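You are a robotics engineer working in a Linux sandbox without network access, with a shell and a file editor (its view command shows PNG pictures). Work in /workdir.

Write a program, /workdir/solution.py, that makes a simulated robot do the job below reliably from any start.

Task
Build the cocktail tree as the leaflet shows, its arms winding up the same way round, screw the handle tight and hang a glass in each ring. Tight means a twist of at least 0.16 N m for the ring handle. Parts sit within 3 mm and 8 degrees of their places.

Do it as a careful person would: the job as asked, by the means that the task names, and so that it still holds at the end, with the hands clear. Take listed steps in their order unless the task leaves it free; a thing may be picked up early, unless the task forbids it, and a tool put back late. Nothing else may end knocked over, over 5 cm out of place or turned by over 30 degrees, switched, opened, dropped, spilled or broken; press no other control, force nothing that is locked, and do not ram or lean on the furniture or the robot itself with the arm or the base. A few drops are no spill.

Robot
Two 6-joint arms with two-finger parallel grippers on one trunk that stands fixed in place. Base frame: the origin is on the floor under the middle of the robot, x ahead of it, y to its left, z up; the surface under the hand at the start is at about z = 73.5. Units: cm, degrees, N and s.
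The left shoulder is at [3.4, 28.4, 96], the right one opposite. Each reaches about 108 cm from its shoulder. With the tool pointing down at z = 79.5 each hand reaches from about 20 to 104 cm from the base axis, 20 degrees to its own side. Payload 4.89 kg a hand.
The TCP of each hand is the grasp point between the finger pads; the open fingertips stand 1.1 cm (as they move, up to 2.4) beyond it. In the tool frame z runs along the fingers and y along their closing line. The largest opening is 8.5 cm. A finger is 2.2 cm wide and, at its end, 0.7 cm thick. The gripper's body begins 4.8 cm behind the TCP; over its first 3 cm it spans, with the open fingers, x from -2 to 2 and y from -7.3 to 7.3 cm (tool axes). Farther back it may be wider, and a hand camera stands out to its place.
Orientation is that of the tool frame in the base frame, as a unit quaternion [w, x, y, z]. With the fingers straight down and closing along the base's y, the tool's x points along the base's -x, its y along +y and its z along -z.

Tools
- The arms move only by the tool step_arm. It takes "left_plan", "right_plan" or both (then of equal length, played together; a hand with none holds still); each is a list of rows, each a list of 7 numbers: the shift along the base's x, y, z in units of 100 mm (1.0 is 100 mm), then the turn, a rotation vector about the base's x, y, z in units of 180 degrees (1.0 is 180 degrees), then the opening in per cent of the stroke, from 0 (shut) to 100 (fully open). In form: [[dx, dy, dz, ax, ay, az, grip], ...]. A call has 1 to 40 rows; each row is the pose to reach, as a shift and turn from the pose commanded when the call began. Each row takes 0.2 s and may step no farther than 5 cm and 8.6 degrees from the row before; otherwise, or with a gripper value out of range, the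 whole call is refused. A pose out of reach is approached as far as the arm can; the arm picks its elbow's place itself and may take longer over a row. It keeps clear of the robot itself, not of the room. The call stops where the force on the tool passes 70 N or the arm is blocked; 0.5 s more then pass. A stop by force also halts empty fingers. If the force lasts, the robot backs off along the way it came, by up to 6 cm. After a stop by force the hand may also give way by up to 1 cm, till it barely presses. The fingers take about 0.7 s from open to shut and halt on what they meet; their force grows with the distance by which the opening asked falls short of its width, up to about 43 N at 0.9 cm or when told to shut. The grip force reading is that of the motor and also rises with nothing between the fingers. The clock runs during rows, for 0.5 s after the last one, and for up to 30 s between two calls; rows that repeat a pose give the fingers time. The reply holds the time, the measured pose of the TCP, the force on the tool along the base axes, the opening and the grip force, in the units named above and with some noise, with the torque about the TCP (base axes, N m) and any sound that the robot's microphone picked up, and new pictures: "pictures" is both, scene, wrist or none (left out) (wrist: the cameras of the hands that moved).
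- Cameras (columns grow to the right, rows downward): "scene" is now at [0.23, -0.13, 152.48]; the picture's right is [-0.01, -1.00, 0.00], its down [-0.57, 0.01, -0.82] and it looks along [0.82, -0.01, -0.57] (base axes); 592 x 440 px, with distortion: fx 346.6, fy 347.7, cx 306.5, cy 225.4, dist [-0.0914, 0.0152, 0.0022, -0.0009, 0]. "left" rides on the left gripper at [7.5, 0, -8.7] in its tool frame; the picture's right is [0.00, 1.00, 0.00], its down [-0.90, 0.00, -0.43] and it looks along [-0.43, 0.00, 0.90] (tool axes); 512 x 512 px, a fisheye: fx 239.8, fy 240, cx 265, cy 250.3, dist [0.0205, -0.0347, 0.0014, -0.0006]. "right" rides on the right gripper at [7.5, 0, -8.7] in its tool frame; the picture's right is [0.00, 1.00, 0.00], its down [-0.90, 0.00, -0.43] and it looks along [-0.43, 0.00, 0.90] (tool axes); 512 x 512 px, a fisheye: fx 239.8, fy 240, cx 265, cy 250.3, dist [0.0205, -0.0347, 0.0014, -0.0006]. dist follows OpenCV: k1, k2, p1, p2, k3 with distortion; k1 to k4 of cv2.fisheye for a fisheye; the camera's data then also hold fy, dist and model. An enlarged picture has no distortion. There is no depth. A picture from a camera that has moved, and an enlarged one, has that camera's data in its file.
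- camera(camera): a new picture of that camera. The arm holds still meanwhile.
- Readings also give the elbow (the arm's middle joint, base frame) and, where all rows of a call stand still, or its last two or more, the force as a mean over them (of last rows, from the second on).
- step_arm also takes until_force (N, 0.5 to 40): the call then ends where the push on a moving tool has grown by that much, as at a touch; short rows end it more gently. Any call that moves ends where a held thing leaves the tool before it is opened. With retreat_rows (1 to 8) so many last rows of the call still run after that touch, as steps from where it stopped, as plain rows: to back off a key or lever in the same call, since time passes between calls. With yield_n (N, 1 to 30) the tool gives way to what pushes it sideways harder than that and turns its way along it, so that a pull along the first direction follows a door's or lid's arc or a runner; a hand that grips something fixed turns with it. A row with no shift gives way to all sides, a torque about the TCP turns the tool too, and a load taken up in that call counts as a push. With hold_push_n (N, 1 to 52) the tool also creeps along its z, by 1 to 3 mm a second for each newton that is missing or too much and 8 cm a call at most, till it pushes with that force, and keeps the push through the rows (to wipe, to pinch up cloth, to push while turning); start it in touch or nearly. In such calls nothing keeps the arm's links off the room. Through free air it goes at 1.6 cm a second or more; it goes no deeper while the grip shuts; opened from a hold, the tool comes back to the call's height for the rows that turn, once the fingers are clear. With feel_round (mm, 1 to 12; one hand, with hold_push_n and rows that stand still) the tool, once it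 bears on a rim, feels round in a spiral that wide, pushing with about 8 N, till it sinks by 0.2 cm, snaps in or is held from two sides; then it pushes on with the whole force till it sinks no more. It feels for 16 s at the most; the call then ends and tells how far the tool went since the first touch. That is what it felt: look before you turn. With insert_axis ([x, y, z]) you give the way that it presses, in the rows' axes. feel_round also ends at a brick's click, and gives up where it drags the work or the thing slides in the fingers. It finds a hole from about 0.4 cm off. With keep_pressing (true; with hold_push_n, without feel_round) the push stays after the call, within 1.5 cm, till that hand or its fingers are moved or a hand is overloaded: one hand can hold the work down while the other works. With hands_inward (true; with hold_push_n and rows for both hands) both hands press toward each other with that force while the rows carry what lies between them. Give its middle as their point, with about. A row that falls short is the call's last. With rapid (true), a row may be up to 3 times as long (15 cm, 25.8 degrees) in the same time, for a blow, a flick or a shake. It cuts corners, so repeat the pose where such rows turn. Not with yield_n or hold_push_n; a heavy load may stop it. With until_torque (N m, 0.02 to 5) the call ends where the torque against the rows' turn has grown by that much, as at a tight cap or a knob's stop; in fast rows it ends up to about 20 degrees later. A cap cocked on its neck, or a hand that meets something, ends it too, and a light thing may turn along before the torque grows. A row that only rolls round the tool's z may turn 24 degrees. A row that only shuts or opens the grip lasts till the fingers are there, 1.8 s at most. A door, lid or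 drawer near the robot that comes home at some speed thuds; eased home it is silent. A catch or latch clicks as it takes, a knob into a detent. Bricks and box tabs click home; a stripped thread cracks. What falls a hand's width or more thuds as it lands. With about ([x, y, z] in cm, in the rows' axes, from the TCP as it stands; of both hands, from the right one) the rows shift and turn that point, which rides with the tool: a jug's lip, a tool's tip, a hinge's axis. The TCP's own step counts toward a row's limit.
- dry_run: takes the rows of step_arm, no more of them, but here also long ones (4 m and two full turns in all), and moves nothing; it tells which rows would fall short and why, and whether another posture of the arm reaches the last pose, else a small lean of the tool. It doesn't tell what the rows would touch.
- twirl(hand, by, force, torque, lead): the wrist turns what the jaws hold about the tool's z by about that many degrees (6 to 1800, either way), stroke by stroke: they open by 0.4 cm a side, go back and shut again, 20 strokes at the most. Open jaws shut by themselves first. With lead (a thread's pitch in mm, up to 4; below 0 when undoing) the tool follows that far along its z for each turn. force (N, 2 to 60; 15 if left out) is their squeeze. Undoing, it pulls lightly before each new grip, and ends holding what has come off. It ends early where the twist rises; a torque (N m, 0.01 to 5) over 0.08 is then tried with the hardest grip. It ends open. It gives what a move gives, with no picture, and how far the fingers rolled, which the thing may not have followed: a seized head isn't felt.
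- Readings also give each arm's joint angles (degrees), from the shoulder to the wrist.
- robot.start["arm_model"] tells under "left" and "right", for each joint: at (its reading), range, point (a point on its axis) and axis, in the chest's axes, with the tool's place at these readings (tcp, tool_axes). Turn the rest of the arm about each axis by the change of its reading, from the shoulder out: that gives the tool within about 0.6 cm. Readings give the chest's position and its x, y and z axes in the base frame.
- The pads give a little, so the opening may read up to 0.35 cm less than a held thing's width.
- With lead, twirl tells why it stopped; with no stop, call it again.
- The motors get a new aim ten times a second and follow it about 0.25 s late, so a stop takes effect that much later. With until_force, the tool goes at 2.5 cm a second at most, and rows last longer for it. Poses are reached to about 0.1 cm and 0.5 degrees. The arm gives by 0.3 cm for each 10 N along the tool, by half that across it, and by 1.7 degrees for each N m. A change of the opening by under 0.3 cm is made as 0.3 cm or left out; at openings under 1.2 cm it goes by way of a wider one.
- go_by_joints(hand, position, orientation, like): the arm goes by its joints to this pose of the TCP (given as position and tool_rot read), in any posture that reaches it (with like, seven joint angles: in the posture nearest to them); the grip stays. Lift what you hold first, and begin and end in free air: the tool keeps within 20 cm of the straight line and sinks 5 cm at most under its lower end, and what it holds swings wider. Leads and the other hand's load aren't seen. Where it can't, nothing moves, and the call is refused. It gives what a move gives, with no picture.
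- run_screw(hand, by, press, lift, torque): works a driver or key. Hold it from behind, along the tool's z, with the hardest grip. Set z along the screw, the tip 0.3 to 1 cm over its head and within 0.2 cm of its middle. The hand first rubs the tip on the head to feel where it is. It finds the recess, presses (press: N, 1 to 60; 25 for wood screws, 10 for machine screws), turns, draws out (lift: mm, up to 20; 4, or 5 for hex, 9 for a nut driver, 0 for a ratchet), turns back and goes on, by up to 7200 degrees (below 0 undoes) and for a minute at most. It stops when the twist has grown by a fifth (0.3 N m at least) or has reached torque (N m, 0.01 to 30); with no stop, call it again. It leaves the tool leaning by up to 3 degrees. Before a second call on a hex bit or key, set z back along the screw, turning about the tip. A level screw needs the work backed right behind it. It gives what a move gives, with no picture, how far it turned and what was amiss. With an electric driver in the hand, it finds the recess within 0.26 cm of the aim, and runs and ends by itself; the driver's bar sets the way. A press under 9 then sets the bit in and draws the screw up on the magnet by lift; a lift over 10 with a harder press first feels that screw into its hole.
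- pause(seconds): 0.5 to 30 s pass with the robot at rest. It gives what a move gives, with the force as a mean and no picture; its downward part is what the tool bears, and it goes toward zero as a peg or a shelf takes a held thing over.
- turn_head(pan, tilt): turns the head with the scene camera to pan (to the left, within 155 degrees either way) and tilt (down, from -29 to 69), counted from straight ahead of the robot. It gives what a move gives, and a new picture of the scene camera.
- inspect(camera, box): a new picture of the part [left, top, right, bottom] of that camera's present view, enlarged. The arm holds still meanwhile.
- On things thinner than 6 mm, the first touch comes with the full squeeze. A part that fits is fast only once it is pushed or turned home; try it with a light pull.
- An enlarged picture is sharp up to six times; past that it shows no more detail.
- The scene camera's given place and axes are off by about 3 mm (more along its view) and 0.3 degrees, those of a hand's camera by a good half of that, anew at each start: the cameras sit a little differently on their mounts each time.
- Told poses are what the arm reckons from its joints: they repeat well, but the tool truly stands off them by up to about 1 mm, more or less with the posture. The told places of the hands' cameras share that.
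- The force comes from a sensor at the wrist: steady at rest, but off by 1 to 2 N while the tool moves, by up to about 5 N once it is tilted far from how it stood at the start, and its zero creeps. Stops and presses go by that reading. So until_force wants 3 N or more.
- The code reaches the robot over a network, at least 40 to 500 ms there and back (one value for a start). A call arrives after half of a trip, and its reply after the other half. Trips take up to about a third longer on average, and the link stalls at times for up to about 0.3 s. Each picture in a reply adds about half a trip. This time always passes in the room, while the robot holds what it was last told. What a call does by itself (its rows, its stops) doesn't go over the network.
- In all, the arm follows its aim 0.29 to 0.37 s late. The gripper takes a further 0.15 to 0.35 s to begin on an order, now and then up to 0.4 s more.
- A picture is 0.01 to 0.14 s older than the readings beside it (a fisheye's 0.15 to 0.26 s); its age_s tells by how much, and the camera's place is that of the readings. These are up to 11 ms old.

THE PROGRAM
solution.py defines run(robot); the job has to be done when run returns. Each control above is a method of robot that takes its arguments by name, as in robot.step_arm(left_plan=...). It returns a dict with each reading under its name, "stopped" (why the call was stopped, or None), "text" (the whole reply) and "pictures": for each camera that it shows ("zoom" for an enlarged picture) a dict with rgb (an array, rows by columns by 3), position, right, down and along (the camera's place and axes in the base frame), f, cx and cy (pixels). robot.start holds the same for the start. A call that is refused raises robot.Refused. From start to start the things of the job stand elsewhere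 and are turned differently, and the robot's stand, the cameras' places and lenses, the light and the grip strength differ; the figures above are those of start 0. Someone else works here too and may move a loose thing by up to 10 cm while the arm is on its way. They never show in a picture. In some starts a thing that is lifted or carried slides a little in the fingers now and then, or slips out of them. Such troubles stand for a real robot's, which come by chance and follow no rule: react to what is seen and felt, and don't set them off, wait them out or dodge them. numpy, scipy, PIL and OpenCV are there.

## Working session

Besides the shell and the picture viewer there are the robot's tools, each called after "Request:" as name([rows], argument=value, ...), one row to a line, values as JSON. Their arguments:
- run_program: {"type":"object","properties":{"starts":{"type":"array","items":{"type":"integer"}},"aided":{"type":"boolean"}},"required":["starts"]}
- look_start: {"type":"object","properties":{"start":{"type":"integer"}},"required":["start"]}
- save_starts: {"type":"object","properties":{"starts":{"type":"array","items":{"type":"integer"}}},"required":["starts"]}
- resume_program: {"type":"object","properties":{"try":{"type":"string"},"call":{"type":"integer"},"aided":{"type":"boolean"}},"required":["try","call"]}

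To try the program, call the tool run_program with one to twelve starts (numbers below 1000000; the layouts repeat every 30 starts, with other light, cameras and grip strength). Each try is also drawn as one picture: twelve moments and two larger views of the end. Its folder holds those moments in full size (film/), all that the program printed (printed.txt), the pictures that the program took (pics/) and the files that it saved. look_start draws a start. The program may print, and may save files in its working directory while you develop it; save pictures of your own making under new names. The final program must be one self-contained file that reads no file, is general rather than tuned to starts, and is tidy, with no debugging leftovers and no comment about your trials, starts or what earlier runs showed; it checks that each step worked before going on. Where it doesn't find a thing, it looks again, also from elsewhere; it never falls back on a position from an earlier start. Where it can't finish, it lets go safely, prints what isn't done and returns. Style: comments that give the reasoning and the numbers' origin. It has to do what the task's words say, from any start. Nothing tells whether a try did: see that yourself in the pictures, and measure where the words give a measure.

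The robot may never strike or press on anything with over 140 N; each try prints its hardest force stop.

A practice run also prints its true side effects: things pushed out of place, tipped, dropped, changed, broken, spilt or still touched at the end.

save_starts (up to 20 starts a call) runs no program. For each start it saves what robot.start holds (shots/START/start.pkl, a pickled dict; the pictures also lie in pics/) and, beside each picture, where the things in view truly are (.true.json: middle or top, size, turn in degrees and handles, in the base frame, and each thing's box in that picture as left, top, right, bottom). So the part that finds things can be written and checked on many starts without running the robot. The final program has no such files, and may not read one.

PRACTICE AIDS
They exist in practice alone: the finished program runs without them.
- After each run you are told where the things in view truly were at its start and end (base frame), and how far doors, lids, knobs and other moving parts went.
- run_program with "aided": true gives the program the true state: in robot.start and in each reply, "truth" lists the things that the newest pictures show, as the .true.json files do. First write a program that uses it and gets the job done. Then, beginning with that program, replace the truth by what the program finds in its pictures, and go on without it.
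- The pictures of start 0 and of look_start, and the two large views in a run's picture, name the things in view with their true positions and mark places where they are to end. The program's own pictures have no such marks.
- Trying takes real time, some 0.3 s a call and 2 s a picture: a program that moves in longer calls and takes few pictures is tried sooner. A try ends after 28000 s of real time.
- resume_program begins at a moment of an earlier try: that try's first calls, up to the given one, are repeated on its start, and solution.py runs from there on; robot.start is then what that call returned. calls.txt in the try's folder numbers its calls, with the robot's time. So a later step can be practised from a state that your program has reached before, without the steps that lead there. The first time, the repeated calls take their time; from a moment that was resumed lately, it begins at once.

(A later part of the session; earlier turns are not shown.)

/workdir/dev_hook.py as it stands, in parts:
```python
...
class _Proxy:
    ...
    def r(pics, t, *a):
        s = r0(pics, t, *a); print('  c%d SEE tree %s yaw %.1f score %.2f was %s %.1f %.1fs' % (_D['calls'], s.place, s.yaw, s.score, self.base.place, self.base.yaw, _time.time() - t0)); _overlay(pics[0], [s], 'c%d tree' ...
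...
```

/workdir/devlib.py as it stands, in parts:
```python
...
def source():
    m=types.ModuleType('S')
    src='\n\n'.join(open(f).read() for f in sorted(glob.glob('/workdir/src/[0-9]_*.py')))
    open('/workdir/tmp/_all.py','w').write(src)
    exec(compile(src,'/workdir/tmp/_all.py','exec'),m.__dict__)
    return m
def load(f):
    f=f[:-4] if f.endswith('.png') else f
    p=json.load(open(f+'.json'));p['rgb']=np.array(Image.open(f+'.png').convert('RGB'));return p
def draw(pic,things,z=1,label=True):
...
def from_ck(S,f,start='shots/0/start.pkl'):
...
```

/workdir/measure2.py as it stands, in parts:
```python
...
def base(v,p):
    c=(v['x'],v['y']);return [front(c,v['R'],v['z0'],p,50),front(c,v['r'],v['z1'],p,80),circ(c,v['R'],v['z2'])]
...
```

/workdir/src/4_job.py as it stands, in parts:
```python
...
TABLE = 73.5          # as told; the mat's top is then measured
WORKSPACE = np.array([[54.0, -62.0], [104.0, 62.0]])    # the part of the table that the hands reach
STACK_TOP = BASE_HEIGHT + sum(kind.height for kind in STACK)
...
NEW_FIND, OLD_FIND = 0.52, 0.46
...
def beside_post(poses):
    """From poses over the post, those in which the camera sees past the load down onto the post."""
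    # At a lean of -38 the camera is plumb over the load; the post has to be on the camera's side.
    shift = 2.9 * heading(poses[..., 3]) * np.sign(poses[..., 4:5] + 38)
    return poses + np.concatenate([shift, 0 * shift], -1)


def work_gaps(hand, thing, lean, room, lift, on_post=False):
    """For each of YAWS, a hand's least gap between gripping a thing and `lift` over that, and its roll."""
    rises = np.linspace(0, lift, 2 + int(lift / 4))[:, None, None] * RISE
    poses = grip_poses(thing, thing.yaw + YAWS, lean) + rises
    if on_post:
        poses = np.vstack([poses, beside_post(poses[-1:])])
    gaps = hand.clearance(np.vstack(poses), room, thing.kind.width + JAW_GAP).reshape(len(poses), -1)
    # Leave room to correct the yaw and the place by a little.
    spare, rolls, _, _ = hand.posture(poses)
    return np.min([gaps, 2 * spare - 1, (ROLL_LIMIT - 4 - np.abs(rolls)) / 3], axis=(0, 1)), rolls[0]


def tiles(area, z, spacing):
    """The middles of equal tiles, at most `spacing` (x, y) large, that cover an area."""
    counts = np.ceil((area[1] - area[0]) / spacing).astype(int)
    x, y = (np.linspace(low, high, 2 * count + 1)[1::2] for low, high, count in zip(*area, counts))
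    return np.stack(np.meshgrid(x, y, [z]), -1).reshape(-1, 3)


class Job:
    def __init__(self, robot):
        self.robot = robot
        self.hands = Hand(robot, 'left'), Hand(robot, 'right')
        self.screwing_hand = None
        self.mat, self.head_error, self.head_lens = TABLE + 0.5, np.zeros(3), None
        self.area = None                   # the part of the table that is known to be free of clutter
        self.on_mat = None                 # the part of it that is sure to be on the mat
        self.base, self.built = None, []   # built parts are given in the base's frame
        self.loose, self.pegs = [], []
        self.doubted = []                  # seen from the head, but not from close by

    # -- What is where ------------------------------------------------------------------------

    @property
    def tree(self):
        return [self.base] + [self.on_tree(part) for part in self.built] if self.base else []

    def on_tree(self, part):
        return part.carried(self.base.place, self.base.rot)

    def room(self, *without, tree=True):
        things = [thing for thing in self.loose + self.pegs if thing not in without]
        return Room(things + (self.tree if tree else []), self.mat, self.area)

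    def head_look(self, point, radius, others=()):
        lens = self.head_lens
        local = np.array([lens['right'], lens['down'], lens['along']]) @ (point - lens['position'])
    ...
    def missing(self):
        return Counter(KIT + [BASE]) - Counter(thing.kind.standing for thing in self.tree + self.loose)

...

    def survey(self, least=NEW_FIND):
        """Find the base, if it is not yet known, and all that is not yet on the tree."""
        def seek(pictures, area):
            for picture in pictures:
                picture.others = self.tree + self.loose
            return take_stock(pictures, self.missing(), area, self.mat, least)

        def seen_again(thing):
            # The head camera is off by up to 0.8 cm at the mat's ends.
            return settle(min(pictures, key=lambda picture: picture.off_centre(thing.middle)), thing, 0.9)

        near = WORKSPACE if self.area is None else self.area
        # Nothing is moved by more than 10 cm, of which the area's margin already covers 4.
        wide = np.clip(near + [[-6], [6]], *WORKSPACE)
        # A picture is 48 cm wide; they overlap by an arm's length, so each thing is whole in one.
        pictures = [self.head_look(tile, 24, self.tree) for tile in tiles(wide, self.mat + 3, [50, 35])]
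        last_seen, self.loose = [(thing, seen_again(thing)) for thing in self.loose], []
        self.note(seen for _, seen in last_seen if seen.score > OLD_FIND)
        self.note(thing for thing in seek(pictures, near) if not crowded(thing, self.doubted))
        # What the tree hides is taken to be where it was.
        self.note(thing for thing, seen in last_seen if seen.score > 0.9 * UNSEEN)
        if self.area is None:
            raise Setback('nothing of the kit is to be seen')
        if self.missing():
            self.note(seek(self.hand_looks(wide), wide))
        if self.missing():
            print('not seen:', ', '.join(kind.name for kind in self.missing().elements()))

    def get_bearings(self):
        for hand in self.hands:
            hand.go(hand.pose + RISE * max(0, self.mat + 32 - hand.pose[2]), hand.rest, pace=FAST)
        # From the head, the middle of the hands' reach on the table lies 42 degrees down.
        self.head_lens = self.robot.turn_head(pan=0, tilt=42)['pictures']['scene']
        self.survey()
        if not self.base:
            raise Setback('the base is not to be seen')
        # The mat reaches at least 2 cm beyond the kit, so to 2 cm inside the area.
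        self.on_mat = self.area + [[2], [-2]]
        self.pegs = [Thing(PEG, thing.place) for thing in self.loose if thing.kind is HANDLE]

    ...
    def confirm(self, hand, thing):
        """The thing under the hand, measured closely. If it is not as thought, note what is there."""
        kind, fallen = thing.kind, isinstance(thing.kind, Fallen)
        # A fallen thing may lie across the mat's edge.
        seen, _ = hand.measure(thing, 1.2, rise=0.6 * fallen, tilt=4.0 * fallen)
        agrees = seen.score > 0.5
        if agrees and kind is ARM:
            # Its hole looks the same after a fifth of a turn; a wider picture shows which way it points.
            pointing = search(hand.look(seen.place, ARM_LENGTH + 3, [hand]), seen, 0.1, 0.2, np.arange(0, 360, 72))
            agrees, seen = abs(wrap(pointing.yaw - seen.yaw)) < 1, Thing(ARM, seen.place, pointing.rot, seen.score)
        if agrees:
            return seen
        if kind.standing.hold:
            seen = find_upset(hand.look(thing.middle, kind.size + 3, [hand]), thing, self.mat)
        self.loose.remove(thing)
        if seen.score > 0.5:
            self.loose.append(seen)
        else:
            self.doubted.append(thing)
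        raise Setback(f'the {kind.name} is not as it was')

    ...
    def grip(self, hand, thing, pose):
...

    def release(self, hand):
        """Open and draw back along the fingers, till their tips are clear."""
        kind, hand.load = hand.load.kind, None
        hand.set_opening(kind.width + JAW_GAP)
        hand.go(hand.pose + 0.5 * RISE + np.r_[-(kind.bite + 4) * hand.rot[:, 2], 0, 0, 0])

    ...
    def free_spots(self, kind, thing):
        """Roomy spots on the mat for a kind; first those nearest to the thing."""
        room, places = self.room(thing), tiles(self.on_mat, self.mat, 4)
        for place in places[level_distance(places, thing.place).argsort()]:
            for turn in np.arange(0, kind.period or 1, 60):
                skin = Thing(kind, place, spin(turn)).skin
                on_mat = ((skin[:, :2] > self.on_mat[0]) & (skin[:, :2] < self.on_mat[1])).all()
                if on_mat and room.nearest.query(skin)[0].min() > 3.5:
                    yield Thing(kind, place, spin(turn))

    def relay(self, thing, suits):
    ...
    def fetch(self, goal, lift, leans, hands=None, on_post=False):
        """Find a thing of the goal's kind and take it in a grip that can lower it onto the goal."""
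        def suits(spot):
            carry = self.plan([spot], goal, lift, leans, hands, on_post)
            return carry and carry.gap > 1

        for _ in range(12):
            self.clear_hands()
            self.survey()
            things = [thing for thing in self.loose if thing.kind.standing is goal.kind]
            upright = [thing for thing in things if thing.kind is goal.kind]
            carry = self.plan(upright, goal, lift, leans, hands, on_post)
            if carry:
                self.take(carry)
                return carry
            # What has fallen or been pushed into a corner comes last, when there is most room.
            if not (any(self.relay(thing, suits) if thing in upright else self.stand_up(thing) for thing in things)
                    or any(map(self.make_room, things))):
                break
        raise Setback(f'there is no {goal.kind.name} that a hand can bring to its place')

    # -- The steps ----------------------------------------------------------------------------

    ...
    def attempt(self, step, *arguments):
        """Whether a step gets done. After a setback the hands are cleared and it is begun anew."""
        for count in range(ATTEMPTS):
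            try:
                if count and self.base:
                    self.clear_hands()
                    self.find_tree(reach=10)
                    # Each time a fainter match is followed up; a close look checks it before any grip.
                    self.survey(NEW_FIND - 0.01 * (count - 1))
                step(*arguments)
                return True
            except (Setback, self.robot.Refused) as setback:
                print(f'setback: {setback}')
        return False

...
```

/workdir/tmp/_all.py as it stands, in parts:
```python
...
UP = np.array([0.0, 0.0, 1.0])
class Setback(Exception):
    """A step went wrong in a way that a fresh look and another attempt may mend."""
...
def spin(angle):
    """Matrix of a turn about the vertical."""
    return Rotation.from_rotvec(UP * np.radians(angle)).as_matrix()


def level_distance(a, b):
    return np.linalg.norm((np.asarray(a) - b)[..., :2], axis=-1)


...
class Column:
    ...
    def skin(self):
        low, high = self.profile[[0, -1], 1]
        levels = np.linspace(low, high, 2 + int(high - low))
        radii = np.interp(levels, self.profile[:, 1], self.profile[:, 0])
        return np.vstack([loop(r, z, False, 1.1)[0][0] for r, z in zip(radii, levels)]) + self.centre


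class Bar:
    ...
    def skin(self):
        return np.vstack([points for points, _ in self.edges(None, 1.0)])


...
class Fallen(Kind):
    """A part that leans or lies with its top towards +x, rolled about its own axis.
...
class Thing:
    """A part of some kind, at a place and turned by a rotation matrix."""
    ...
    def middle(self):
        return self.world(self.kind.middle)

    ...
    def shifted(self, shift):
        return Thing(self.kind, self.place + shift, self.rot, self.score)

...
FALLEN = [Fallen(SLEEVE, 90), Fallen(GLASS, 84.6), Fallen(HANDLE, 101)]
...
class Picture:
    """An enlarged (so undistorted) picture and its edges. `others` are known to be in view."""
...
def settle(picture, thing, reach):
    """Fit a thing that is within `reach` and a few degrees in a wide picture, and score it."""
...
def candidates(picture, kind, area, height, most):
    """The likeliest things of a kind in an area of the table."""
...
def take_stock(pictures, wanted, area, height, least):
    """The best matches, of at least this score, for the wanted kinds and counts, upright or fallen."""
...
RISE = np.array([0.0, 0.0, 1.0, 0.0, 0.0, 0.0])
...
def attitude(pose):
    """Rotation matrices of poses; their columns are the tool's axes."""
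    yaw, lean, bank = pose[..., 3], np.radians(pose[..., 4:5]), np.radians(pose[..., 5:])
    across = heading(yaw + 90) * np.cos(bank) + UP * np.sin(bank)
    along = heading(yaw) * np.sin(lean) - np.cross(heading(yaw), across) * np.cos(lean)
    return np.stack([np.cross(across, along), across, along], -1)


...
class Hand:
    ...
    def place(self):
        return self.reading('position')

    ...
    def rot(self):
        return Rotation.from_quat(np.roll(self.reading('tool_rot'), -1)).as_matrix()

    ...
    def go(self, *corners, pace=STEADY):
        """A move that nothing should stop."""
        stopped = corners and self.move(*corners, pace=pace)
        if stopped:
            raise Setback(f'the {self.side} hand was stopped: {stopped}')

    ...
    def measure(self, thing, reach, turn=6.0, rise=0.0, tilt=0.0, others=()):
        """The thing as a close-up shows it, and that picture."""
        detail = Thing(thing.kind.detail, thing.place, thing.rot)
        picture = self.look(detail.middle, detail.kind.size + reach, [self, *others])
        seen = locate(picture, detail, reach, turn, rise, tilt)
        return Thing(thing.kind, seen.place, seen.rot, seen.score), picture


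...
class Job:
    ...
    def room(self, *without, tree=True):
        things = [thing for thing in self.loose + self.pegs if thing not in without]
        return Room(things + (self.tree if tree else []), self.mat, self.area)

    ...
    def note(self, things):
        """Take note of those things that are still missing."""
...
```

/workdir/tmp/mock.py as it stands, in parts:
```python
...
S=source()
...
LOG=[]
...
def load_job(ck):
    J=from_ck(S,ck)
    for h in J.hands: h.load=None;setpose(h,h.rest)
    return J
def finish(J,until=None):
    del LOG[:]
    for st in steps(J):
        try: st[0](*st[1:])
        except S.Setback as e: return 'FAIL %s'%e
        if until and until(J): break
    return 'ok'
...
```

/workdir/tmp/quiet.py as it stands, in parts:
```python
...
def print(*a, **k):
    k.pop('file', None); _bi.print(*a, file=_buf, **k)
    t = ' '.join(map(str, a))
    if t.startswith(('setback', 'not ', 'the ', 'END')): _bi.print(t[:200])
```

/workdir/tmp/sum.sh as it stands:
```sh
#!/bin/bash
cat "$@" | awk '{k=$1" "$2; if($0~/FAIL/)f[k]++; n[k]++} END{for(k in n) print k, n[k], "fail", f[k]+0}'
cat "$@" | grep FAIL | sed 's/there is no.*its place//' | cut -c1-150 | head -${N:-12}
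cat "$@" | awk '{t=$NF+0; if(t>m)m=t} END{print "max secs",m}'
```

```bash
cd /workdir && cat > tmp/m5.py <<'EOF'
import sys;sys.path.insert(0,'/workdir/tmp')
import mock;from mock import *
mock.ROUTES=False
S.LEAST_GAP,S.JAW_GAP=float(sys.argv[1]),float(sys.argv[2])
def done(J): return any(p.kind is S.SLEEVE for p in J.built)
for x,y,a in [(82.1,-6.7,63),(92.3,-12.6,30),(92,-14.1,176),(96.8,2.1,-84),(90.7,-7.4,-107),(81.1,-6.9,27),(85.5,-1.9,-102),(92.5,-10.4,98)]:
    J=load_job('runs/032_start45/ck_045.pkl')
    g=[t for t in J.loose if t.kind is S.SLEEVE][0]
    new=S.Thing(S.FALLEN[0],g.place,S.spin(a))
    new=new.shifted((np.array([x,y,0])-new.middle)*[1,1,0])
    J.loose.remove(g);J.note([new])
    t=time.time();r=finish(J,done)
    print('fallen sleeve',new.middle[:2],round(new.yaw),r[:4],' | '.join(l for l in LOG),'%.0fs'%(time.time()-t),flush=True)
print([(t.kind.name[-6:],t.place[:2].round(1).tolist()) for t in J.loose])
EOF
(python tmp/m5.py 0.2 2.2 > tmp/o0.txt 2>&1 & python tmp/m5.py 0.2 1.0 > tmp/o1.txt 2>&1; wait); cut -c1-330 tmp/o0.txt tmp/o1.txt
```

```text
fallen sleeve [82.1 -6.7] 63 FAIL  0s
fallen sleeve [ 92.3 -12.6] 30 FAIL r:spa(83,-11)>(69,-9) l-20 b0 g2.3 5s
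fallen sleeve [ 92.  -14.1] 176 FAIL r:col(90,-11)>(95,-1) l-34 b0 g0.6 | r:spa(83,-11)>(69,-9) l-20 b0 g2.4 7s
fallen sleeve [96.8  2.1] -84 ok r:sleF(97,-0)>(91,-1)F l-20 b19 g0.3 | l:sleF(91,-1)>(91,-1) l-45 b19 g1.6 | l:sle(91,-1) l-52 b0 g3.0 3s
fallen sleeve [90.7 -7.4] -107 FAIL  0s
fallen sleeve [81.1 -6.9] 27 FAIL  0s
fallen sleeve [85.5 -1.9] -102 FAIL  0s
fallen sleeve [ 92.5 -10.4] 98 FAIL  2s
[('ng arm', [87.8, 37.9]), ('ng arm', [78.7, 38.0]), ('ng arm', [90.8, 22.8]), ('ng arm', [81.7, 22.8]), ('ng arm', [72.7, 22.9]), ('handle', [69.7, 44.0]), ('collar', [90.3, -11.1]), ('spacer', [82.7, -4.0]), ('spacer', [82.7, -10.5]), ('spacer', [75.7, -10.5]), ('spacer', [75.7, -4.0]), ('glass', [91.0, -18.2]), ('glass', [90.
fallen sleeve [82.1 -6.7] 63 FAIL  0s
fallen sleeve [ 92.3 -12.6] 30 FAIL r:spa(83,-11)>(69,-9) l-20 b0 g2.6 5s
fallen sleeve [ 92.  -14.1] 176 FAIL r:col(90,-11)>(69,-13) l0 b0 g0.4 | r:spa(83,-11)>(69,-5) l-20 b0 g2.6 7s
fallen sleeve [96.8  2.1] -84 ok l:sleF(97,-0)>(95,-1) l45 b19 g0.3 | l:sle(95,-1) l-52 b0 g2.7 0s
fallen sleeve [90.7 -7.4] -107 FAIL  0s
fallen sleeve [81.1 -6.9] 27 FAIL  0s
fallen sleeve [85.5 -1.9] -102 FAIL  0s
fallen sleeve [ 92.5 -10.4] 98 FAIL  2s
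[('ng arm', [87.8, 37.9]), ('ng arm', [78.7, 38.0]), ('ng arm', [90.8, 22.8]), ('ng arm', [81.7, 22.8]), ('ng arm', [72.7, 22.9]), ('handle', [69.7, 44.0]), ('collar', [90.3, -11.1]), ('spacer', [82.7, -4.0]), ('spacer', [82.7, -10.5]), ('spacer', [75.7, -10.5]), ('spacer', [75.7, -4.0]), ('glass', [91.0, -18.2]), ('glass', [90.
```

```bash
cd /workdir && cat > tmp/m6.py <<'EOF'
import sys;sys.path.insert(0,'/workdir/tmp')
import mock;from mock import *
mock.ROUTES=False
rng=np.random.default_rng(int(sys.argv[1]))
first=sys.argv[1]=='0'
while True:
    J=load_job('runs/032_start48/ck_479.pkl')
    if first:
        first=False;new=J.loose[0]
    else:
        new=S.Thing(S.FALLEN[1],[0,0,J.mat],S.spin(rng.uniform(0,360)))
        new=new.shifted((np.array([rng.uniform(64,103),rng.uniform(-38,10),0])-new.middle)*[1,1,0])
        J.loose=[]
        if J.room().nearest.query(new.skin)[0].min()<.5 or S.level_distance(new.middle,J.base.place)<9: continue
        J.area=np.array([[63.5,-35],[99.5,52.5]])
        J.note([new])
    t=time.time();r=finish(J)
    print('fallen glass',new.middle[:2],round(new.yaw),r,' | '.join(l for l in LOG),'%.0fs'%(time.time()-t),flush=True)
EOF
(timeout 300 python tmp/m6.py 0 > tmp/o0.txt 2>&1 &  timeout 300 python tmp/m6.py 1 > tmp/o1.txt 2>&1; wait); grep -h -A8 Traceback tmp/o0.txt tmp/o1.txt | head -30; head -3 tmp/o0.txt | cut -c1-250; N=40 tmp/sum.sh tmp/o0.txt tmp/o1.txt; grep -c UNREACH tmp/o0.txt
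```

```text
fallen glass [107.  -19.6] 74 FAIL there is no glass that a hand can bring to its place  0s
fallen glass [ 74.5 -36. ] -131 ok r:glaF(72,-39)>(74,-28)F l-20 b0 g3.0 | l:glaF(74,-28)>(74,-28) l-42 b0 g3.0 | r:gla(74,-28) l45 b0 g1.8 0s
fallen glass [95.7  5.8] 6 FAIL there is no glass that a hand can bring to its place  1s
fallen glass 124 fail 14
fallen glass [107.  -19.6] 74 FAIL   0s
fallen glass [95.7  5.8] 6 FAIL   1s
fallen glass [98.7  6.8] 175 FAIL   2s
fallen glass [96.5 -0.2] 30 FAIL   1s
fallen glass [84.6 -0.3] 179 FAIL   3s
fallen glass [102.3   7.9] -49 FAIL   0s
fallen glass [101.9   4.7] 54 FAIL   0s
fallen glass [101.1 -31.1] -176 FAIL   0s
fallen glass [74.2 -2. ] 73 FAIL   3s
fallen glass [89.   2.9] 22 FAIL   2s
fallen glass [83.9 -1.9] -177 FAIL   2s
fallen glass [94.2 -0. ] -10 FAIL   1s
fallen glass [102.5  -1.6] 72 FAIL   0s
fallen glass [101.9 -24.3] 178 FAIL   0s
max secs 44
4
```

```bash
cd /workdir && ls runs/032_start48/pics | sed -n '/^40[0-9]/p;/^41[0-9]/p' | tr '\n' ' ' && python - <<'EOF'
from PIL import Image
im=Image.open('runs/032_start48/pics/401_zoom.png');print(im.size)
im.resize((im.width*2,im.height*2),Image.BICUBIC).save('tmp/v.png')
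EOF
```

```text
401_zoom.json 401_zoom.png 403_zoom.json 403_zoom.png 404_zoom.json 404_zoom.png 406_zoom.json 406_zoom.png 411_zoom.json 411_zoom.png 412_zoom.json 412_zoom.png 417_zoom.json 417_zoom.png 419_zoom.json 419_zoom.png (592, 444)
```

View /workdir/tmp/v.png

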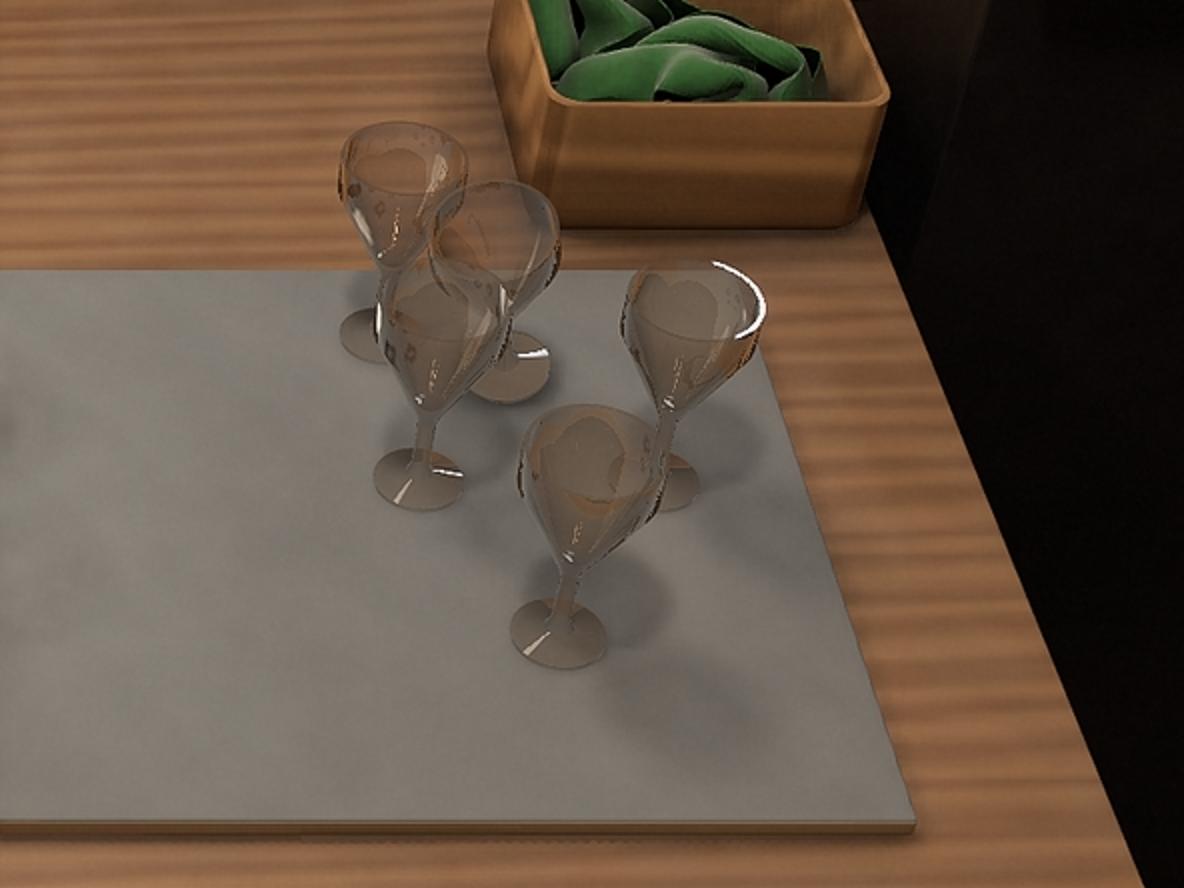

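```bash
cd /workdir && cat > tmp/t9.py <<'EOF'
import sys,time;sys.path.insert(0,'/workdir')
from devlib import *
np.set_printoptions(precision=1,suppress=True,linewidth=200)
S=source()
J=from_ck(S,'runs/032_start48/ck_320.pkl')
ims=[]
for n,gone in ((401,[0]),(419,None),(454,None)):
    pic=S.Picture(load('runs/032_start48/pics/%d_zoom'%n),J.head_error)
    kept=[S.settle(pic,t,0.9) for t in J.loose]
    kept=[t for t in kept if t.score>0.5]
    print(n,[(t.place[:2].round(1).tolist(),round(t.score,2)) for t in kept])
    pic.others=kept
    area=np.array([[58,-41.],[104,0]])
    best=[]
    for tilt in (0,12,20,28,36,84.6):
        kind=S.Fallen(S.GLASS,tilt) if tilt else S.GLASS
        t=time.time();c=S.candidates(pic,kind,area,J.mat,3)
        print('  tilt',tilt,[(x.place[:2].round(1).tolist(),round(x.yaw),round(x.score,2)) for x in c],'%.1fs'%(time.time()-t))
        best+=c
    ims.append(draw(pic,[max(best,key=lambda t:t.score)],2))
cv2.imwrite('tmp/v.png',np.hstack([i[100:750,250:900] for i in ims])[...,::-1])
EOF
python tmp/t9.py
```

```text
401 [([91.3, -18.4], np.float32(0.6)), ([72.3, -23.5], np.float32(0.58)), ([81.5, -18.9], np.float32(0.58)), ([81.5, -29.1], np.float32(0.59))]
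  tilt 0 [([100.7, -25.9], 0, np.float32(0.39)), ([96.9, -22.8], 0, np.float32(0.36)), ([93.5, -25.6], 0, np.float32(0.35))] 0.3s
  tilt 12 [([94.8, -22.2], -159, np.float32(0.37)), ([101.3, -27.6], -143, np.float32(0.43)), ([96.5, -27.7], -32, np.float32(0.39))] 2.4s
  tilt 20 [([100.9, -29.1], -90, np.float32(0.43)), ([97.8, -38.4], 86, np.float32(0.44)), ([89.0, -26.1], -140, np.float32(0.39))] 2.4s
  tilt 28 [([93.4, -21.9], 20, np.float32(0.35)), ([101.7, -28.4], -179, np.float32(0.47)), ([76.7, -20.1], -160, np.float32(0.34))] 2.5s
  tilt 36 [([96.9, -24.3], -99, np.float32(0.39)), ([102.5, -31.1], -63, np.float32(0.47)), ([101.6, -38.6], 85, np.float32(0.41))] 2.4s
  tilt 84.6 [([94.9, -23.6], -1, np.float32(0.5)), ([103.4, -25.1], 121, np.float32(0.4)), ([89.9, -26.3], 177, np.float32(0.41))] 2.5s
419 [([72.3, -23.5], np.float32(0.58)), ([81.5, -18.9], np.float32(0.61)), ([81.5, -29.1], np.float32(0.58))]
  tilt 0 [([100.7, -26.1], 0, np.float32(0.41)), ([97.1, -22.9], 0, np.float32(0.35)), ([97.6, -28.0], 0, np.float32(0.37))] 0.2s
  tilt 12 [([101.7, -28.3], 171, np.float32(0.43)), ([91.0, -22.2], 48, np.float32(0.37)), ([96.5, -27.7], -31, np.float32(0.41))] 2.3s
  tilt 20 [([100.7, -29.2], -85, np.float32(0.46)), ([97.8, -38.4], 87, np.float32(0.45)), ([89.0, -26.1], -147, np.float32(0.41))] 2.3s
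  tilt 28 [([101.7, -29.3], -64, np.float32(0.44)), ([98.1, -38.4], 81, np.float32(0.43)), ([76.8, -20.4], -178, np.float32(0.33))] 2.2s
  tilt 36 [([102.0, -38.6], 87, np.float32(0.4)), ([103.4, -30.5], -50, np.float32(0.48)), ([76.8, -20.2], -152, np.float32(0.4))] 2.2s
  tilt 84.6 [([94.9, -23.6], -1, np.float32(0.52)), ([90.3, -26.4], 177, np.float32(0.42)), ([84.6, -22.2], 30, np.float32(0.37))] 2.2s
454 [([72.3, -23.5], np.float32(0.62)), ([81.5, -18.9], np.float32(0.62))]
  tilt 0 [([100.7, -26.0], 0, np.float32(0.42)), ([96.7, -21.7], 0, np.float32(0.36)), ([97.5, -27.9], 0, np.float32(0.39))] 0.2s
  tilt 12 [([101.7, -28.2], 166, np.float32(0.43)), ([91.0, -22.1], 46, np.float32(0.36)), ([96.5, -27.7], -32, np.float32(0.39))] 2.1s
  tilt 20 [([100.8, -29.2], -84, np.float32(0.46)), ([97.8, -38.4], 87, np.float32(0.44)), ([89.2, -26.0], -143, np.float32(0.42))] 2.1s
  tilt 28 [([101.6, -28.4], -179, np.float32(0.48)), ([98.2, -38.4], 80, np.float32(0.44)), ([76.7, -20.1], -160, np.float32(0.36))] 2.2s
  tilt 36 [([103.2, -30.8], -54, np.float32(0.49)), ([76.4, -19.9], -173, np.float32(0.4)), ([98.1, -24.8], -59, np.float32(0.43))] 2.1s
  tilt 84.6 [([94.9, -23.6], -2, np.float32(0.53)), ([103.0, -24.2], 138, np.float32(0.39)), ([97.3, -29.4], -41, np.float32(0.42))] 2.1s
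```

```bash
cd /workdir && for d in runs/0[23][0-9]_*; do f=$d/log.txt; [ -f $f ] || f=$d/printed.txt; grep -E "STOCK|slipped|setback" $f 2>/dev/null | grep -vE "kept 0 |new: *$" | cut -c1-130 | sed "s|^|${d#runs/} |" ; done | grep -vE "^02[47]|^029|^03[01]|_start48" | grep -E "STOCK|slipped" | head -60
```

```text
020_start0   c252 STOCK 3.1s han(69.6,43.8|0.66) gla(91.2,-18.0|0.57) gla(81.7,-18.6|0.57) gla(72.6,-23.2|0.56) gla(91.3,-28.2|0.56) gla(81.7
020_start0   c335 STOCK 0.5s gla(91.3,-18.1|0.56) gla(81.7,-18.6|0.56) gla(72.6,-23.1|0.56) gla(91.4,-28.2|0.55) gla(81.7,-28.8|0.55)
020_start0   c350 STOCK 1.3s gla(81.7,-18.6|0.57) gla(72.6,-23.1|0.56) gla(91.3,-18.1|0.56) gla(91.2,-28.1|0.56) gla(81.8,-28.8|0.55)
020_start0   c365 STOCK 1.0s gla(81.7,-18.6|0.57) gla(91.1,-27.9|0.57) gla(91.3,-18.1|0.56) gla(72.6,-23.2|0.56) gla(81.8,-28.8|0.54)
020_start0   c380 STOCK 0.7s gla(81.7,-18.6|0.57) gla(91.2,-18.0|0.57) gla(91.0,-27.8|0.57) gla(72.6,-23.2|0.56) gla(81.8,-28.8|0.54)
022_start0   c338 STOCK 1.7s gla(81.7,-18.6|0.61) gla(72.6,-23.2|0.61) gla(91.3,-28.2|0.60) gla(81.7,-28.7|0.57) gla(91.3,-18.1|0.56)
022_start0   c356 STOCK 1.6s gla(72.6,-23.1|0.61) gla(81.7,-18.6|0.60) gla(81.7,-28.7|0.58) gla(91.3,-18.1|0.57)
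022_start0   c374 STOCK 1.4s gla(81.6,-18.6|0.61) gla(72.6,-23.1|0.60) gla(81.7,-28.7|0.59)
022_start0   c392 STOCK 1.2s gla(72.6,-23.1|0.63) gla(81.7,-28.7|0.58)
022_start0   c410 STOCK 1.1s gla(72.5,-23.1|0.64)
023_start31   c7 STOCK 16.1s bas(87.7,9.0|0.66) sle(90.7,-4.5|0.71) arm(88.1,37.5|0.64) arm(79.1,37.5|0.63) arm(82.2,22.5|0.61) arm(73.1,22.5|
023_start31   c23 STOCK 1.8s col(90.4,-10.8|0.83)
023_start31   c66 STOCK 9.9s sle(90.5,-4.4|0.73) arm(87.9,37.6|0.63) arm(78.9,37.6|0.62) arm(81.9,22.6|0.62) arm(90.9,22.6|0.62) arm(72.9,22.6
023_start31   c84 STOCK 8.6s arm(87.9,37.6|0.63) arm(90.9,22.6|0.62) arm(78.9,37.6|0.62) arm(81.9,22.6|0.61) arm(72.9,22.6|0.61) han(69.9,43.6
023_start31   c102 STOCK 5.9s arm(87.9,37.6|0.63) arm(90.9,22.6|0.62) arm(78.9,37.6|0.62) arm(72.9,22.6|0.60) han(69.9,43.6|0.65) col(90.4,-10
023_start31   c121 STOCK 5.8s arm(87.9,37.6|0.63) arm(90.9,22.6|0.62) arm(78.9,37.6|0.62) arm(72.9,22.6|0.60) han(69.9,43.6|0.65) col(90.4,-10
023_start31   c139 STOCK 5.8s arm(90.9,22.6|0.62) arm(78.9,37.6|0.61) arm(72.9,22.6|0.60) han(69.9,43.6|0.65) col(90.4,-10.9|0.72) spa(82.9,-1
023_start31   c158 STOCK 5.6s arm(90.9,22.6|0.62) arm(78.9,37.6|0.61) arm(72.9,22.6|0.60) han(69.9,43.6|0.64) col(90.4,-10.9|0.72) spa(82.9,-3
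023_start31   c176 STOCK 5.0s arm(78.9,37.6|0.61) arm(72.9,22.6|0.61) han(69.9,43.6|0.64) col(90.4,-10.9|0.72) spa(82.9,-10.5|0.67) spa(82.9,-
023_start31   c194 STOCK 4.5s arm(78.9,37.6|0.61) arm(72.9,22.6|0.60) han(69.9,43.6|0.64) col(90.4,-11.0|0.71) spa(82.9,-3.9|0.67) gla(81.5,-1
023_start31   c211 STOCK 4.6s arm(72.9,22.6|0.59) han(69.9,43.6|0.65) col(90.4,-11.0|0.71) spa(82.9,-3.9|0.67) gla(90.9,-28.0|0.58) gla(81.5,-
023_start31   c229 STOCK 3.8s arm(72.9,22.6|0.60) han(69.9,43.6|0.65) col(90.4,-11.0|0.71) gla(91.0,-18.0|0.59) gla(81.5,-18.5|0.59) gla(90.9,
023_start31   c246 STOCK 3.0s han(69.9,43.6|0.65) col(90.4,-11.0|0.71) gla(81.5,-18.5|0.59) gla(90.9,-28.0|0.58) gla(81.5,-28.5|0.58) gla(91.0
023_start31   c265 STOCK 2.7s han(69.9,43.6|0.65) gla(91.0,-18.0|0.59) gla(81.5,-18.5|0.59) gla(90.9,-28.0|0.58) gla(81.5,-28.5|0.57) gla(101.
023_start31   c341 STOCK 1.7s gla(91.0,-18.0|0.59) gla(81.5,-18.5|0.58) gla(90.9,-28.0|0.58) gla(81.5,-28.5|0.57) gla(101.4,-27.7|0.45)
023_start31   c367 STOCK 1.5s gla(81.4,-28.5|0.61) gla(91.0,-18.0|0.59) gla(81.5,-18.5|0.58)
023_start31   c385 STOCK 1.2s gla(81.4,-18.5|0.62) gla(81.4,-28.5|0.60)
023_start31 the glass has slipped out of the fingers
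023_start31   c400 STOCK 1.2s gla(81.4,-18.3|0.62) gla(81.5,-28.5|0.61)
023_start31   c403 STOCK 1.2s gla(81.4,-18.3|0.62) gla(81.5,-28.5|0.60)
023_start31   c421 STOCK 1.9s gla(81.5,-28.5|0.61)
023_start31   c439 STOCK 0.8s 
023_start31   c443 STOCK 0.8s 
023_start31   c446 STOCK 0.8s 
023_start31   c450 STOCK 0.8s 
023_start31   c453 STOCK 0.8s 
023_start31   c457 STOCK 0.8s 
023_start31   c460 STOCK 0.7s 
023_start31   c464 STOCK 0.8s 
023_start31   c467 STOCK 0.7s 
023_start31   c471 STOCK 0.8s 
023_start31   c474 STOCK 0.8s 
023_start32   c7 STOCK 15.1s bas(88.3,8.8|0.67) sle(91.5,-4.9|0.71) arm(89.0,37.7|0.65) arm(79.9,37.7|0.64) arm(73.7,22.6|0.62) arm(82.8,22.6|
023_start32   c23 STOCK 1.8s col(90.4,-10.9|0.82)
023_start32   c66 STOCK 10.3s sle(90.4,-4.3|0.74) arm(87.9,38.3|0.63) arm(78.8,38.3|0.63) arm(91.0,23.1|0.62) arm(81.8,23.1|0.62) arm(72.7,23.
023_start32   c84 STOCK 8.3s arm(87.9,38.3|0.63) arm(78.8,38.3|0.63) arm(81.8,23.1|0.62) arm(90.9,23.0|0.62) arm(72.7,23.1|0.61) han(69.7,44.3
023_start32   c102 STOCK 5.9s arm(87.9,38.3|0.63) arm(78.8,38.3|0.62) arm(90.9,23.0|0.61) arm(72.7,23.0|0.61) han(69.7,44.3|0.67) col(90.3,-10
023_start32   c121 STOCK 5.8s arm(87.9,38.2|0.63) arm(78.8,38.3|0.62) arm(90.9,23.0|0.61) arm(72.7,23.0|0.61) han(69.7,44.3|0.67) col(90.3,-10
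023_start32   c139 STOCK 5.7s arm(78.8,38.3|0.62) arm(90.9,23.0|0.61) arm(72.7,23.0|0.61) han(69.7,44.3|0.66) col(90.3,-10.9|0.73) spa(75.6,-3
023_start32   c157 STOCK 5.8s arm(78.8,38.3|0.62) arm(72.7,23.0|0.61) arm(90.9,23.0|0.61) han(69.7,44.3|0.66) col(90.3,-10.9|0.71) spa(75.6,-3
023_start32   c175 STOCK 4.9s arm(78.8,38.3|0.61) arm(72.7,23.0|0.61) han(69.7,44.3|0.66) col(90.3,-10.9|0.71) spa(75.6,-3.8|0.69) spa(75.6,-1
023_start32   c192 STOCK 4.8s arm(78.8,38.3|0.61) arm(72.7,23.0|0.61) han(69.7,44.3|0.66) col(90.3,-10.9|0.71) spa(75.6,-3.8|0.68) gla(72.2,-2
023_start32   c216 STOCK 4.2s arm(72.7,23.0|0.61) han(69.7,44.3|0.67) col(90.3,-10.9|0.71) spa(75.6,-3.8|0.69) gla(72.2,-23.0|0.60) gla(81.3,-
023_start32   c233 STOCK 3.8s arm(72.7,23.0|0.61) han(69.7,44.3|0.67) col(90.3,-10.9|0.71) gla(72.2,-23.0|0.60) gla(81.3,-18.6|0.60) gla(91.0,
023_start32   c250 STOCK 2.7s han(69.7,44.3|0.67) col(90.3,-10.9|0.71) gla(81.3,-18.6|0.61) gla(72.2,-23.0|0.60) gla(81.3,-28.7|0.59) gla(91.0
023_start32   c269 STOCK 2.5s han(69.7,44.3|0.67) gla(72.2,-23.0|0.61) gla(81.3,-18.6|0.60) gla(91.0,-18.1|0.59) gla(81.3,-28.7|0.58) gla(90.9
023_start32   c345 STOCK 1.6s gla(72.2,-23.0|0.61) gla(91.0,-18.1|0.60) gla(81.3,-18.6|0.60) gla(81.3,-28.7|0.60) gla(90.9,-28.2|0.58)
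023_start32   c364 STOCK 1.5s gla(72.2,-23.0|0.62) gla(81.3,-18.6|0.60) gla(91.0,-18.0|0.60) gla(90.6,-28.1|0.60) gla(81.3,-28.7|0.59)
023_start32   c367 STOCK 1.6s gla(72.2,-23.0|0.62) gla(81.3,-18.6|0.60) gla(90.7,-28.1|0.60) gla(81.3,-28.7|0.60) gla(91.0,-18.1|0.60)
023_start32   c386 STOCK 2.2s gla(72.2,-23.0|0.61) gla(91.0,-18.0|0.61) gla(90.5,-28.4|0.60) gla(81.2,-28.7|0.60) gla(81.3,-18.6|0.60)
```

```bash
cd /workdir && for d in runs/028_* runs/032_* runs/026_* runs/025_*; do f=$d/log.txt; [ -f $f ] || f=$d/printed.txt; grep -E "STOCK.*kept [1-9].*new: *[a-zA-Z]|slipped|setback" $f 2>/dev/null | cut -c1-110 | sed "s|^|${d#runs/} |" ; done | grep -v _start48 | head -50
```

```text
028_start37 setback: the right hand was stopped: stopped in row 7 (right hand): the held thing left the tool; the commande
028_start37 the long sleeve has slipped out of the fingers
028_start37 setback: the left hand was stopped: stopped in row 6 (left hand): the held thing left the tool; the commanded 
028_start37 the ring handle has slipped out of the fingers
028_start37 setback: the fingers missed the glass
028_start37   c363 STOCK 15.1s kept 2 (min 0.63) new: Fgla(75.3,-27.1,25|0.53)
028_start37 setback: the right hand was stopped: stopped in row 11 (right hand): the held thing left the tool; the command
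028_start37 the glass has slipped out of the fingers
028_start39 setback: the post is not where it was
028_start39 the ring handle has slipped out of the fingers
028_start39 setback: there is no ring handle that a hand can bring to its place
028_start39 setback: there is no ring handle that a hand can bring to its place
028_start39 setback: there is no ring handle that a hand can bring to its place
028_start39 setback: there is no ring handle that a hand can bring to its place
028_start39 setback: there is no ring handle that a hand can bring to its place
028_start41 setback: the short spacer is not where it was
028_start41   c26 STOCK 3.8s kept 16 (min 0.55) new: spa(81.6,0.7,0|0.64)
028_start43 setback: a finger met something beside the short spacer
028_start43   c136 STOCK 11.7s kept 11 (min 0.50) new: spa(77.0,-10.6,0|0.66) Fgla(75.8,-19.3,-75|0.55)
028_start44 setback: the post is not where it was
028_start44 the ring handle has slipped out of the fingers
028_start44 setback: there is no ring handle that a hand can bring to its place
028_start44 setback: there is no ring handle that a hand can bring to its place
028_start44 setback: there is no ring handle that a hand can bring to its place
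028_start44 setback: there is no ring handle that a hand can bring to its place
028_start44 setback: there is no ring handle that a hand can bring to its place
032_start45 setback: the right hand was stopped: stopped in row 7 (right hand): the held thing left the tool; the commande
032_start45 the long sleeve has slipped out of the fingers
032_start45   c63 STOCK 8.7s kept 15 (min 0.55) new: spa(82.4,-13.0,-0|0.70) Fsle(82.1,-7.4,-156|0.72)
032_start45 setback: there is no long sleeve that a hand can bring to its place
032_start45 setback: there is no long sleeve that a hand can bring to its place
032_start45 setback: there is no long sleeve that a hand can bring to its place
032_start45 setback: there is no long sleeve that a hand can bring to its place
032_start45 setback: there is no long sleeve that a hand can bring to its place
032_start45 setback: there is no long sleeve that a hand can bring to its place
032_start45 setback: there is no long sleeve that a hand can bring to its place
032_start47 setback: the left hand was stopped: stopped in row 5 (left hand): the held thing left the tool; the commanded 
032_start47 the ring arm has slipped out of the fingers
032_start47   c82 STOCK 6.7s kept 15 (min 0.58) new: arm(77.9,18.5,65|0.60)
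032_start50 setback: the glass is not as it was
032_start50   c364 STOCK 16.0s kept 2 (min 0.63) new: Fgla(68.6,-32.1,-167|0.63)
026_start31 setback: the left hand was stopped: stopped in row 5 (left hand): the held thing left the tool; the commanded 
026_start31 the ring arm has slipped out of the fingers
026_start31   c273 STOCK 10.5s kept 5 (min 0.56) new: Fgla(83.6,-13.3,-109|0.61)
026_start34   c187 STOCK 10.3s kept 9 (min 0.58) new: Fgla(70.0,-28.1,46|0.54)
```

```bash
cd /workdir && cat > tmp/m7.py <<'EOF'
import sys;sys.path.insert(0,'/workdir/tmp')
import mock;from mock import *
mock.ROUTES=False
for ck in sys.argv[1:]:
    J=load_job(ck);t=time.time();r=finish(J);print(r,' | '.join(LOG),'%.0fs'%(time.time()-t),flush=True)
EOF
ls runs/032_start4[679] | grep ck_04; python tmp/m7.py runs/032_start45/ck_045.pkl > tmp/before.txt; python - <<'EOF'
p='src/4_job.py';s=open(p).read()
def rep(a,b):
    global s
    assert s.count(a)==1,a
    s=s.replace(a,b)
rep('''def work_gaps(''','''def drawn_back(poses, kind):
    """From poses that grip a thing, those back along the fingers in which their tips are clear of it."""
    shift = 0.5 * UP - (kind.bite + 4) * attitude(poses)[..., 2]
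    return poses + np.concatenate([shift, 0 * shift], -1)


def work_gaps(''')
rep('''    if on_post:
        poses = np.vstack([poses, beside_post(poses[-1:])])
''','''    poses = np.vstack([poses, drawn_back(poses[:1], thing.kind), *[beside_post(poses[-1:])] * on_post])
''')
rep('''        """Open and draw back along the fingers, till their tips are clear."""
''','')
rep('''        hand.go(hand.pose + 0.5 * RISE + np.r_[-(kind.bite + 4) * hand.rot[:, 2], 0, 0, 0])''','''        hand.go(drawn_back(hand.pose, kind))''')
open(p,'w').write(s)
EOF
python tmp/m7.py runs/032_start45/ck_045.pkl > tmp/after.txt; cat tmp/before.txt tmp/after.txt
```

```text
ck_045.pkl
ck_045.pkl
ok r:sle(90,-4) l-52 b0 g3.0 | l:arm(82,23) l-52 b0 g1.4 | r:spa(83,-4) l-52 b0 g1.5 | l:arm(88,38) l-52 b0 g2.1 | r:spa(83,-11) l-52 b0 g1.4 | l:arm(91,23) l-34 b0 g2.0 | r:spa(76,-11) l-34 b0 g2.3 | l:arm(79,38) l-20 b0 g3.0 | r:spa(76,-4) l-34 b0 g3.0 | l:arm(73,23) l-20 b0 g3.0 | r:col(90,-11) l-20 b0 g2.1 | l:han(70,44) l0 b0 g2.1 | r:gla(91,-28) l15 b0 g1.9 | r:gla(91,-18) l15 b0 g2.0 | r:gla(81,-29) l45 b0 g1.5 | l:gla(81,-19) l30 b0 g1.3 | l:gla(72,-23) l15 b0 g2.0 5s
FAIL there is no ring handle that a hand can bring to its place r:sle(90,-4) l-52 b0 g3.0 | r:arm(82,23) l-52 b0 g1.6 | r:spa(83,-4) l-52 b0 g1.5 | l:arm(73,23) l-52 b0 g3.0 | r:spa(83,-11) l-52 b0 g1.4 | l:arm(88,38) l-34 b0 g3.0 | r:spa(76,-11) l-34 b0 g2.3 | l:arm(91,23) l-20 b0 g2.3 | r:spa(76,-4) l-34 b0 g3.0 | l:arm(79,38) l-20 b0 g3.0 | r:col(90,-11) l-20 b0 g2.1 7s
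```

```bash
cd /workdir && python - <<'EOF'
p='src/4_job.py';s=open(p).read()
def rep(a,b):
    global s
    assert s.count(a)==1,a
    s=s.replace(a,b)
rep('''def drawn_back(poses, kind):
    """From poses that grip a thing, those back along the fingers in which their tips are clear of it."""
    shift = 0.5 * UP - (kind.bite + 4) * attitude(poses)[..., 2]
    return poses + np.concatenate([shift, 0 * shift], -1)


def work_gaps(''','''def work_gaps(''')
rep('''    poses = np.vstack([poses, drawn_back(poses[:1], thing.kind), *[beside_post(poses[-1:])] * on_post])
''','''    if on_post:
        poses = np.vstack([poses, beside_post(poses[-1:])])
''')
rep('''    def release(self, hand):
''','''    def release(self, hand):
        """Open and draw back along the fingers, till their tips are clear."""
''')
rep('''        hand.go(drawn_back(hand.pose, kind))''','''        hand.go(hand.pose + 0.5 * RISE + np.r_[-(kind.bite + 4) * hand.rot[:, 2], 0, 0, 0])''')

# area reset, growing search, doubting what cannot be reached, things off the mat
rep('''        self.area = None                   # the part of the table that is known to be free of clutter
        self.on_mat = None                 # the part of it that is sure to be on the mat
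''','''        self.kit_area = None               # the part of the table where the kit was laid out
        self.area = None                   # the same, widened round what has strayed: free of clutter
''')
rep('''    def on_tree(self, part):''','''    @property
    def on_mat(self):
        """The mat reaches at least 2 cm beyond the kit, so to 2 cm inside its area."""
        return self.kit_area + [[2], [-2]]

    def on_tree(self, part):''')
rep('''        # The mat reaches at least 2 cm beyond the kit, so to 2 cm inside the area.
        self.on_mat = self.area + [[2], [-2]]
''','''        self.kit_area = self.area
''')
rep('''    def survey(self, least=NEW_FIND):
        """Find the base, if it is not yet known, and all that is not yet on the tree."""
        def seek(pictures, area):
            for picture in pictures:
                picture.others = self.tree + self.loose
            return take_stock(pictures, self.missing(), area, self.mat, least)
''','''    def survey(self, effort=0):
        """Find the base, if it is not yet known, and all that is not yet on the tree.

        With more effort it looks farther and follows up fainter matches; a close look checks any of
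        them before a grip.
        """
        def seek(pictures, area):
            for picture in pictures:
                picture.others = self.tree + self.loose
            return take_stock(pictures, self.missing(), area, self.mat, NEW_FIND - 0.01 * effort)
''')
rep('''        wide = np.clip(near + [[-6], [6]], *WORKSPACE)
''','''        wide = np.clip(near + np.array([[-1], [1]]) * (6 + 2 * effort), *WORKSPACE)
''')
rep('''        last_seen, self.loose = [(thing, seen_again(thing)) for thing in self.loose], []
''','''        last_seen = [(thing, seen_again(thing)) for thing in self.loose]
        self.loose, self.area = [], self.kit_area
''')
rep('''                    # Each time a fainter match is followed up; a close look checks it before any grip.
                    self.survey(NEW_FIND - 0.01 * (count - 1))
''','''                    self.survey(effort=count - 1)
''')
rep('''        # A fallen thing may lie across the mat's edge.
        seen, _ = hand.measure(thing, 1.2, rise=0.6 * fallen, tilt=4.0 * fallen)
''','''        # What has strayed may rest on the mat's edge, or 0.9 cm lower on the table; there the head
        # camera takes it to be 1.2 cm nearer.
        strayed = not within(self.on_mat + [[-1], [1]], thing)
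        seen, _ = hand.measure(thing, 1.2 + 0.8 * strayed, rise=max(0.9 * strayed, 0.6 * fallen),
                               tilt=4.0 * (strayed or fallen))
''')
rep('''                skin = Thing(kind, place, spin(turn)).skin
                on_mat = ((skin[:, :2] > self.on_mat[0]) & (skin[:, :2] < self.on_mat[1])).all()
                if on_mat and room.nearest.query(skin)[0].min() > 3.5:
                    yield Thing(kind, place, spin(turn))
''','''                spot = Thing(kind, place, spin(turn))
                if within(self.on_mat, spot) and room.nearest.query(spot.skin)[0].min() > 3.5:
                    yield spot
''')
rep('''def tiles(area, z, spacing):''','''def within(area, thing):
    plan = thing.skin[:, :2]
    return bool(((plan > area[0]) & (plan < area[1])).all())


def tiles(area, z, spacing):''')
rep('''                break
        raise Setback(f'there is no {goal.kind.name} that a hand can bring to its place')
''','''                break
        # What cannot be reached may have been a mere likeness, so the next look seeks elsewhere.
        self.doubted += things
        self.loose = [thing for thing in self.loose if thing not in things]
        raise Setback(f'there is no {goal.kind.name} that a hand can bring to its place')
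''')
rep("WORKSPACE = np.array([[54.0, -62.0], [104.0, 62.0]])","WORKSPACE = np.array([[54.0, -62.0], [104.0, 62.0]])")
open(p,'w').write(s)
EOF
grep -n "on_mat\|\.area\b" src/4_job.py dev_hook.py devlib.py tmp/mock.py tmp/x[234].py
```

```text
src/4_job.py:82:        self.area = None                   # the same, widened round what has strayed: free of clutter
src/4_job.py:94:    def on_mat(self):
src/4_job.py:103:        return Room(things + (self.tree if tree else []), self.mat, self.area)
src/4_job.py:137:                                *([] if self.area is None else self.area)])
src/4_job.py:138:            self.area = np.array([points.min(0), points.max(0)])
src/4_job.py:155:        near = WORKSPACE if self.area is None else self.area
src/4_job.py:161:        self.loose, self.area = [], self.kit_area
src/4_job.py:166:        if self.area is None:
src/4_job.py:181:        self.kit_area = self.area
src/4_job.py:317:        strayed = not within(self.on_mat + [[-1], [1]], thing)
src/4_job.py:407:        room, places = self.room(thing), tiles(self.on_mat, self.mat, 4)
src/4_job.py:411:                if within(self.on_mat, spot) and room.nearest.query(spot.skin)[0].min() > 3.5:
src/4_job.py:450:        nearest = Room([thing], self.mat, self.area).nearest
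dev_hook.py:120:        self.area = np.array(self.area)
dev_hook.py:122:        if self.on_mat is None: self.on_mat = np.array([[67.5, -32.7], [95.5, 50.5]])
devlib.py:38:    J.area=np.array(J.area)
devlib.py:39:    if J.on_mat is None: J.on_mat=np.array([[67.5,-32.7],[95.5,50.5]])
```

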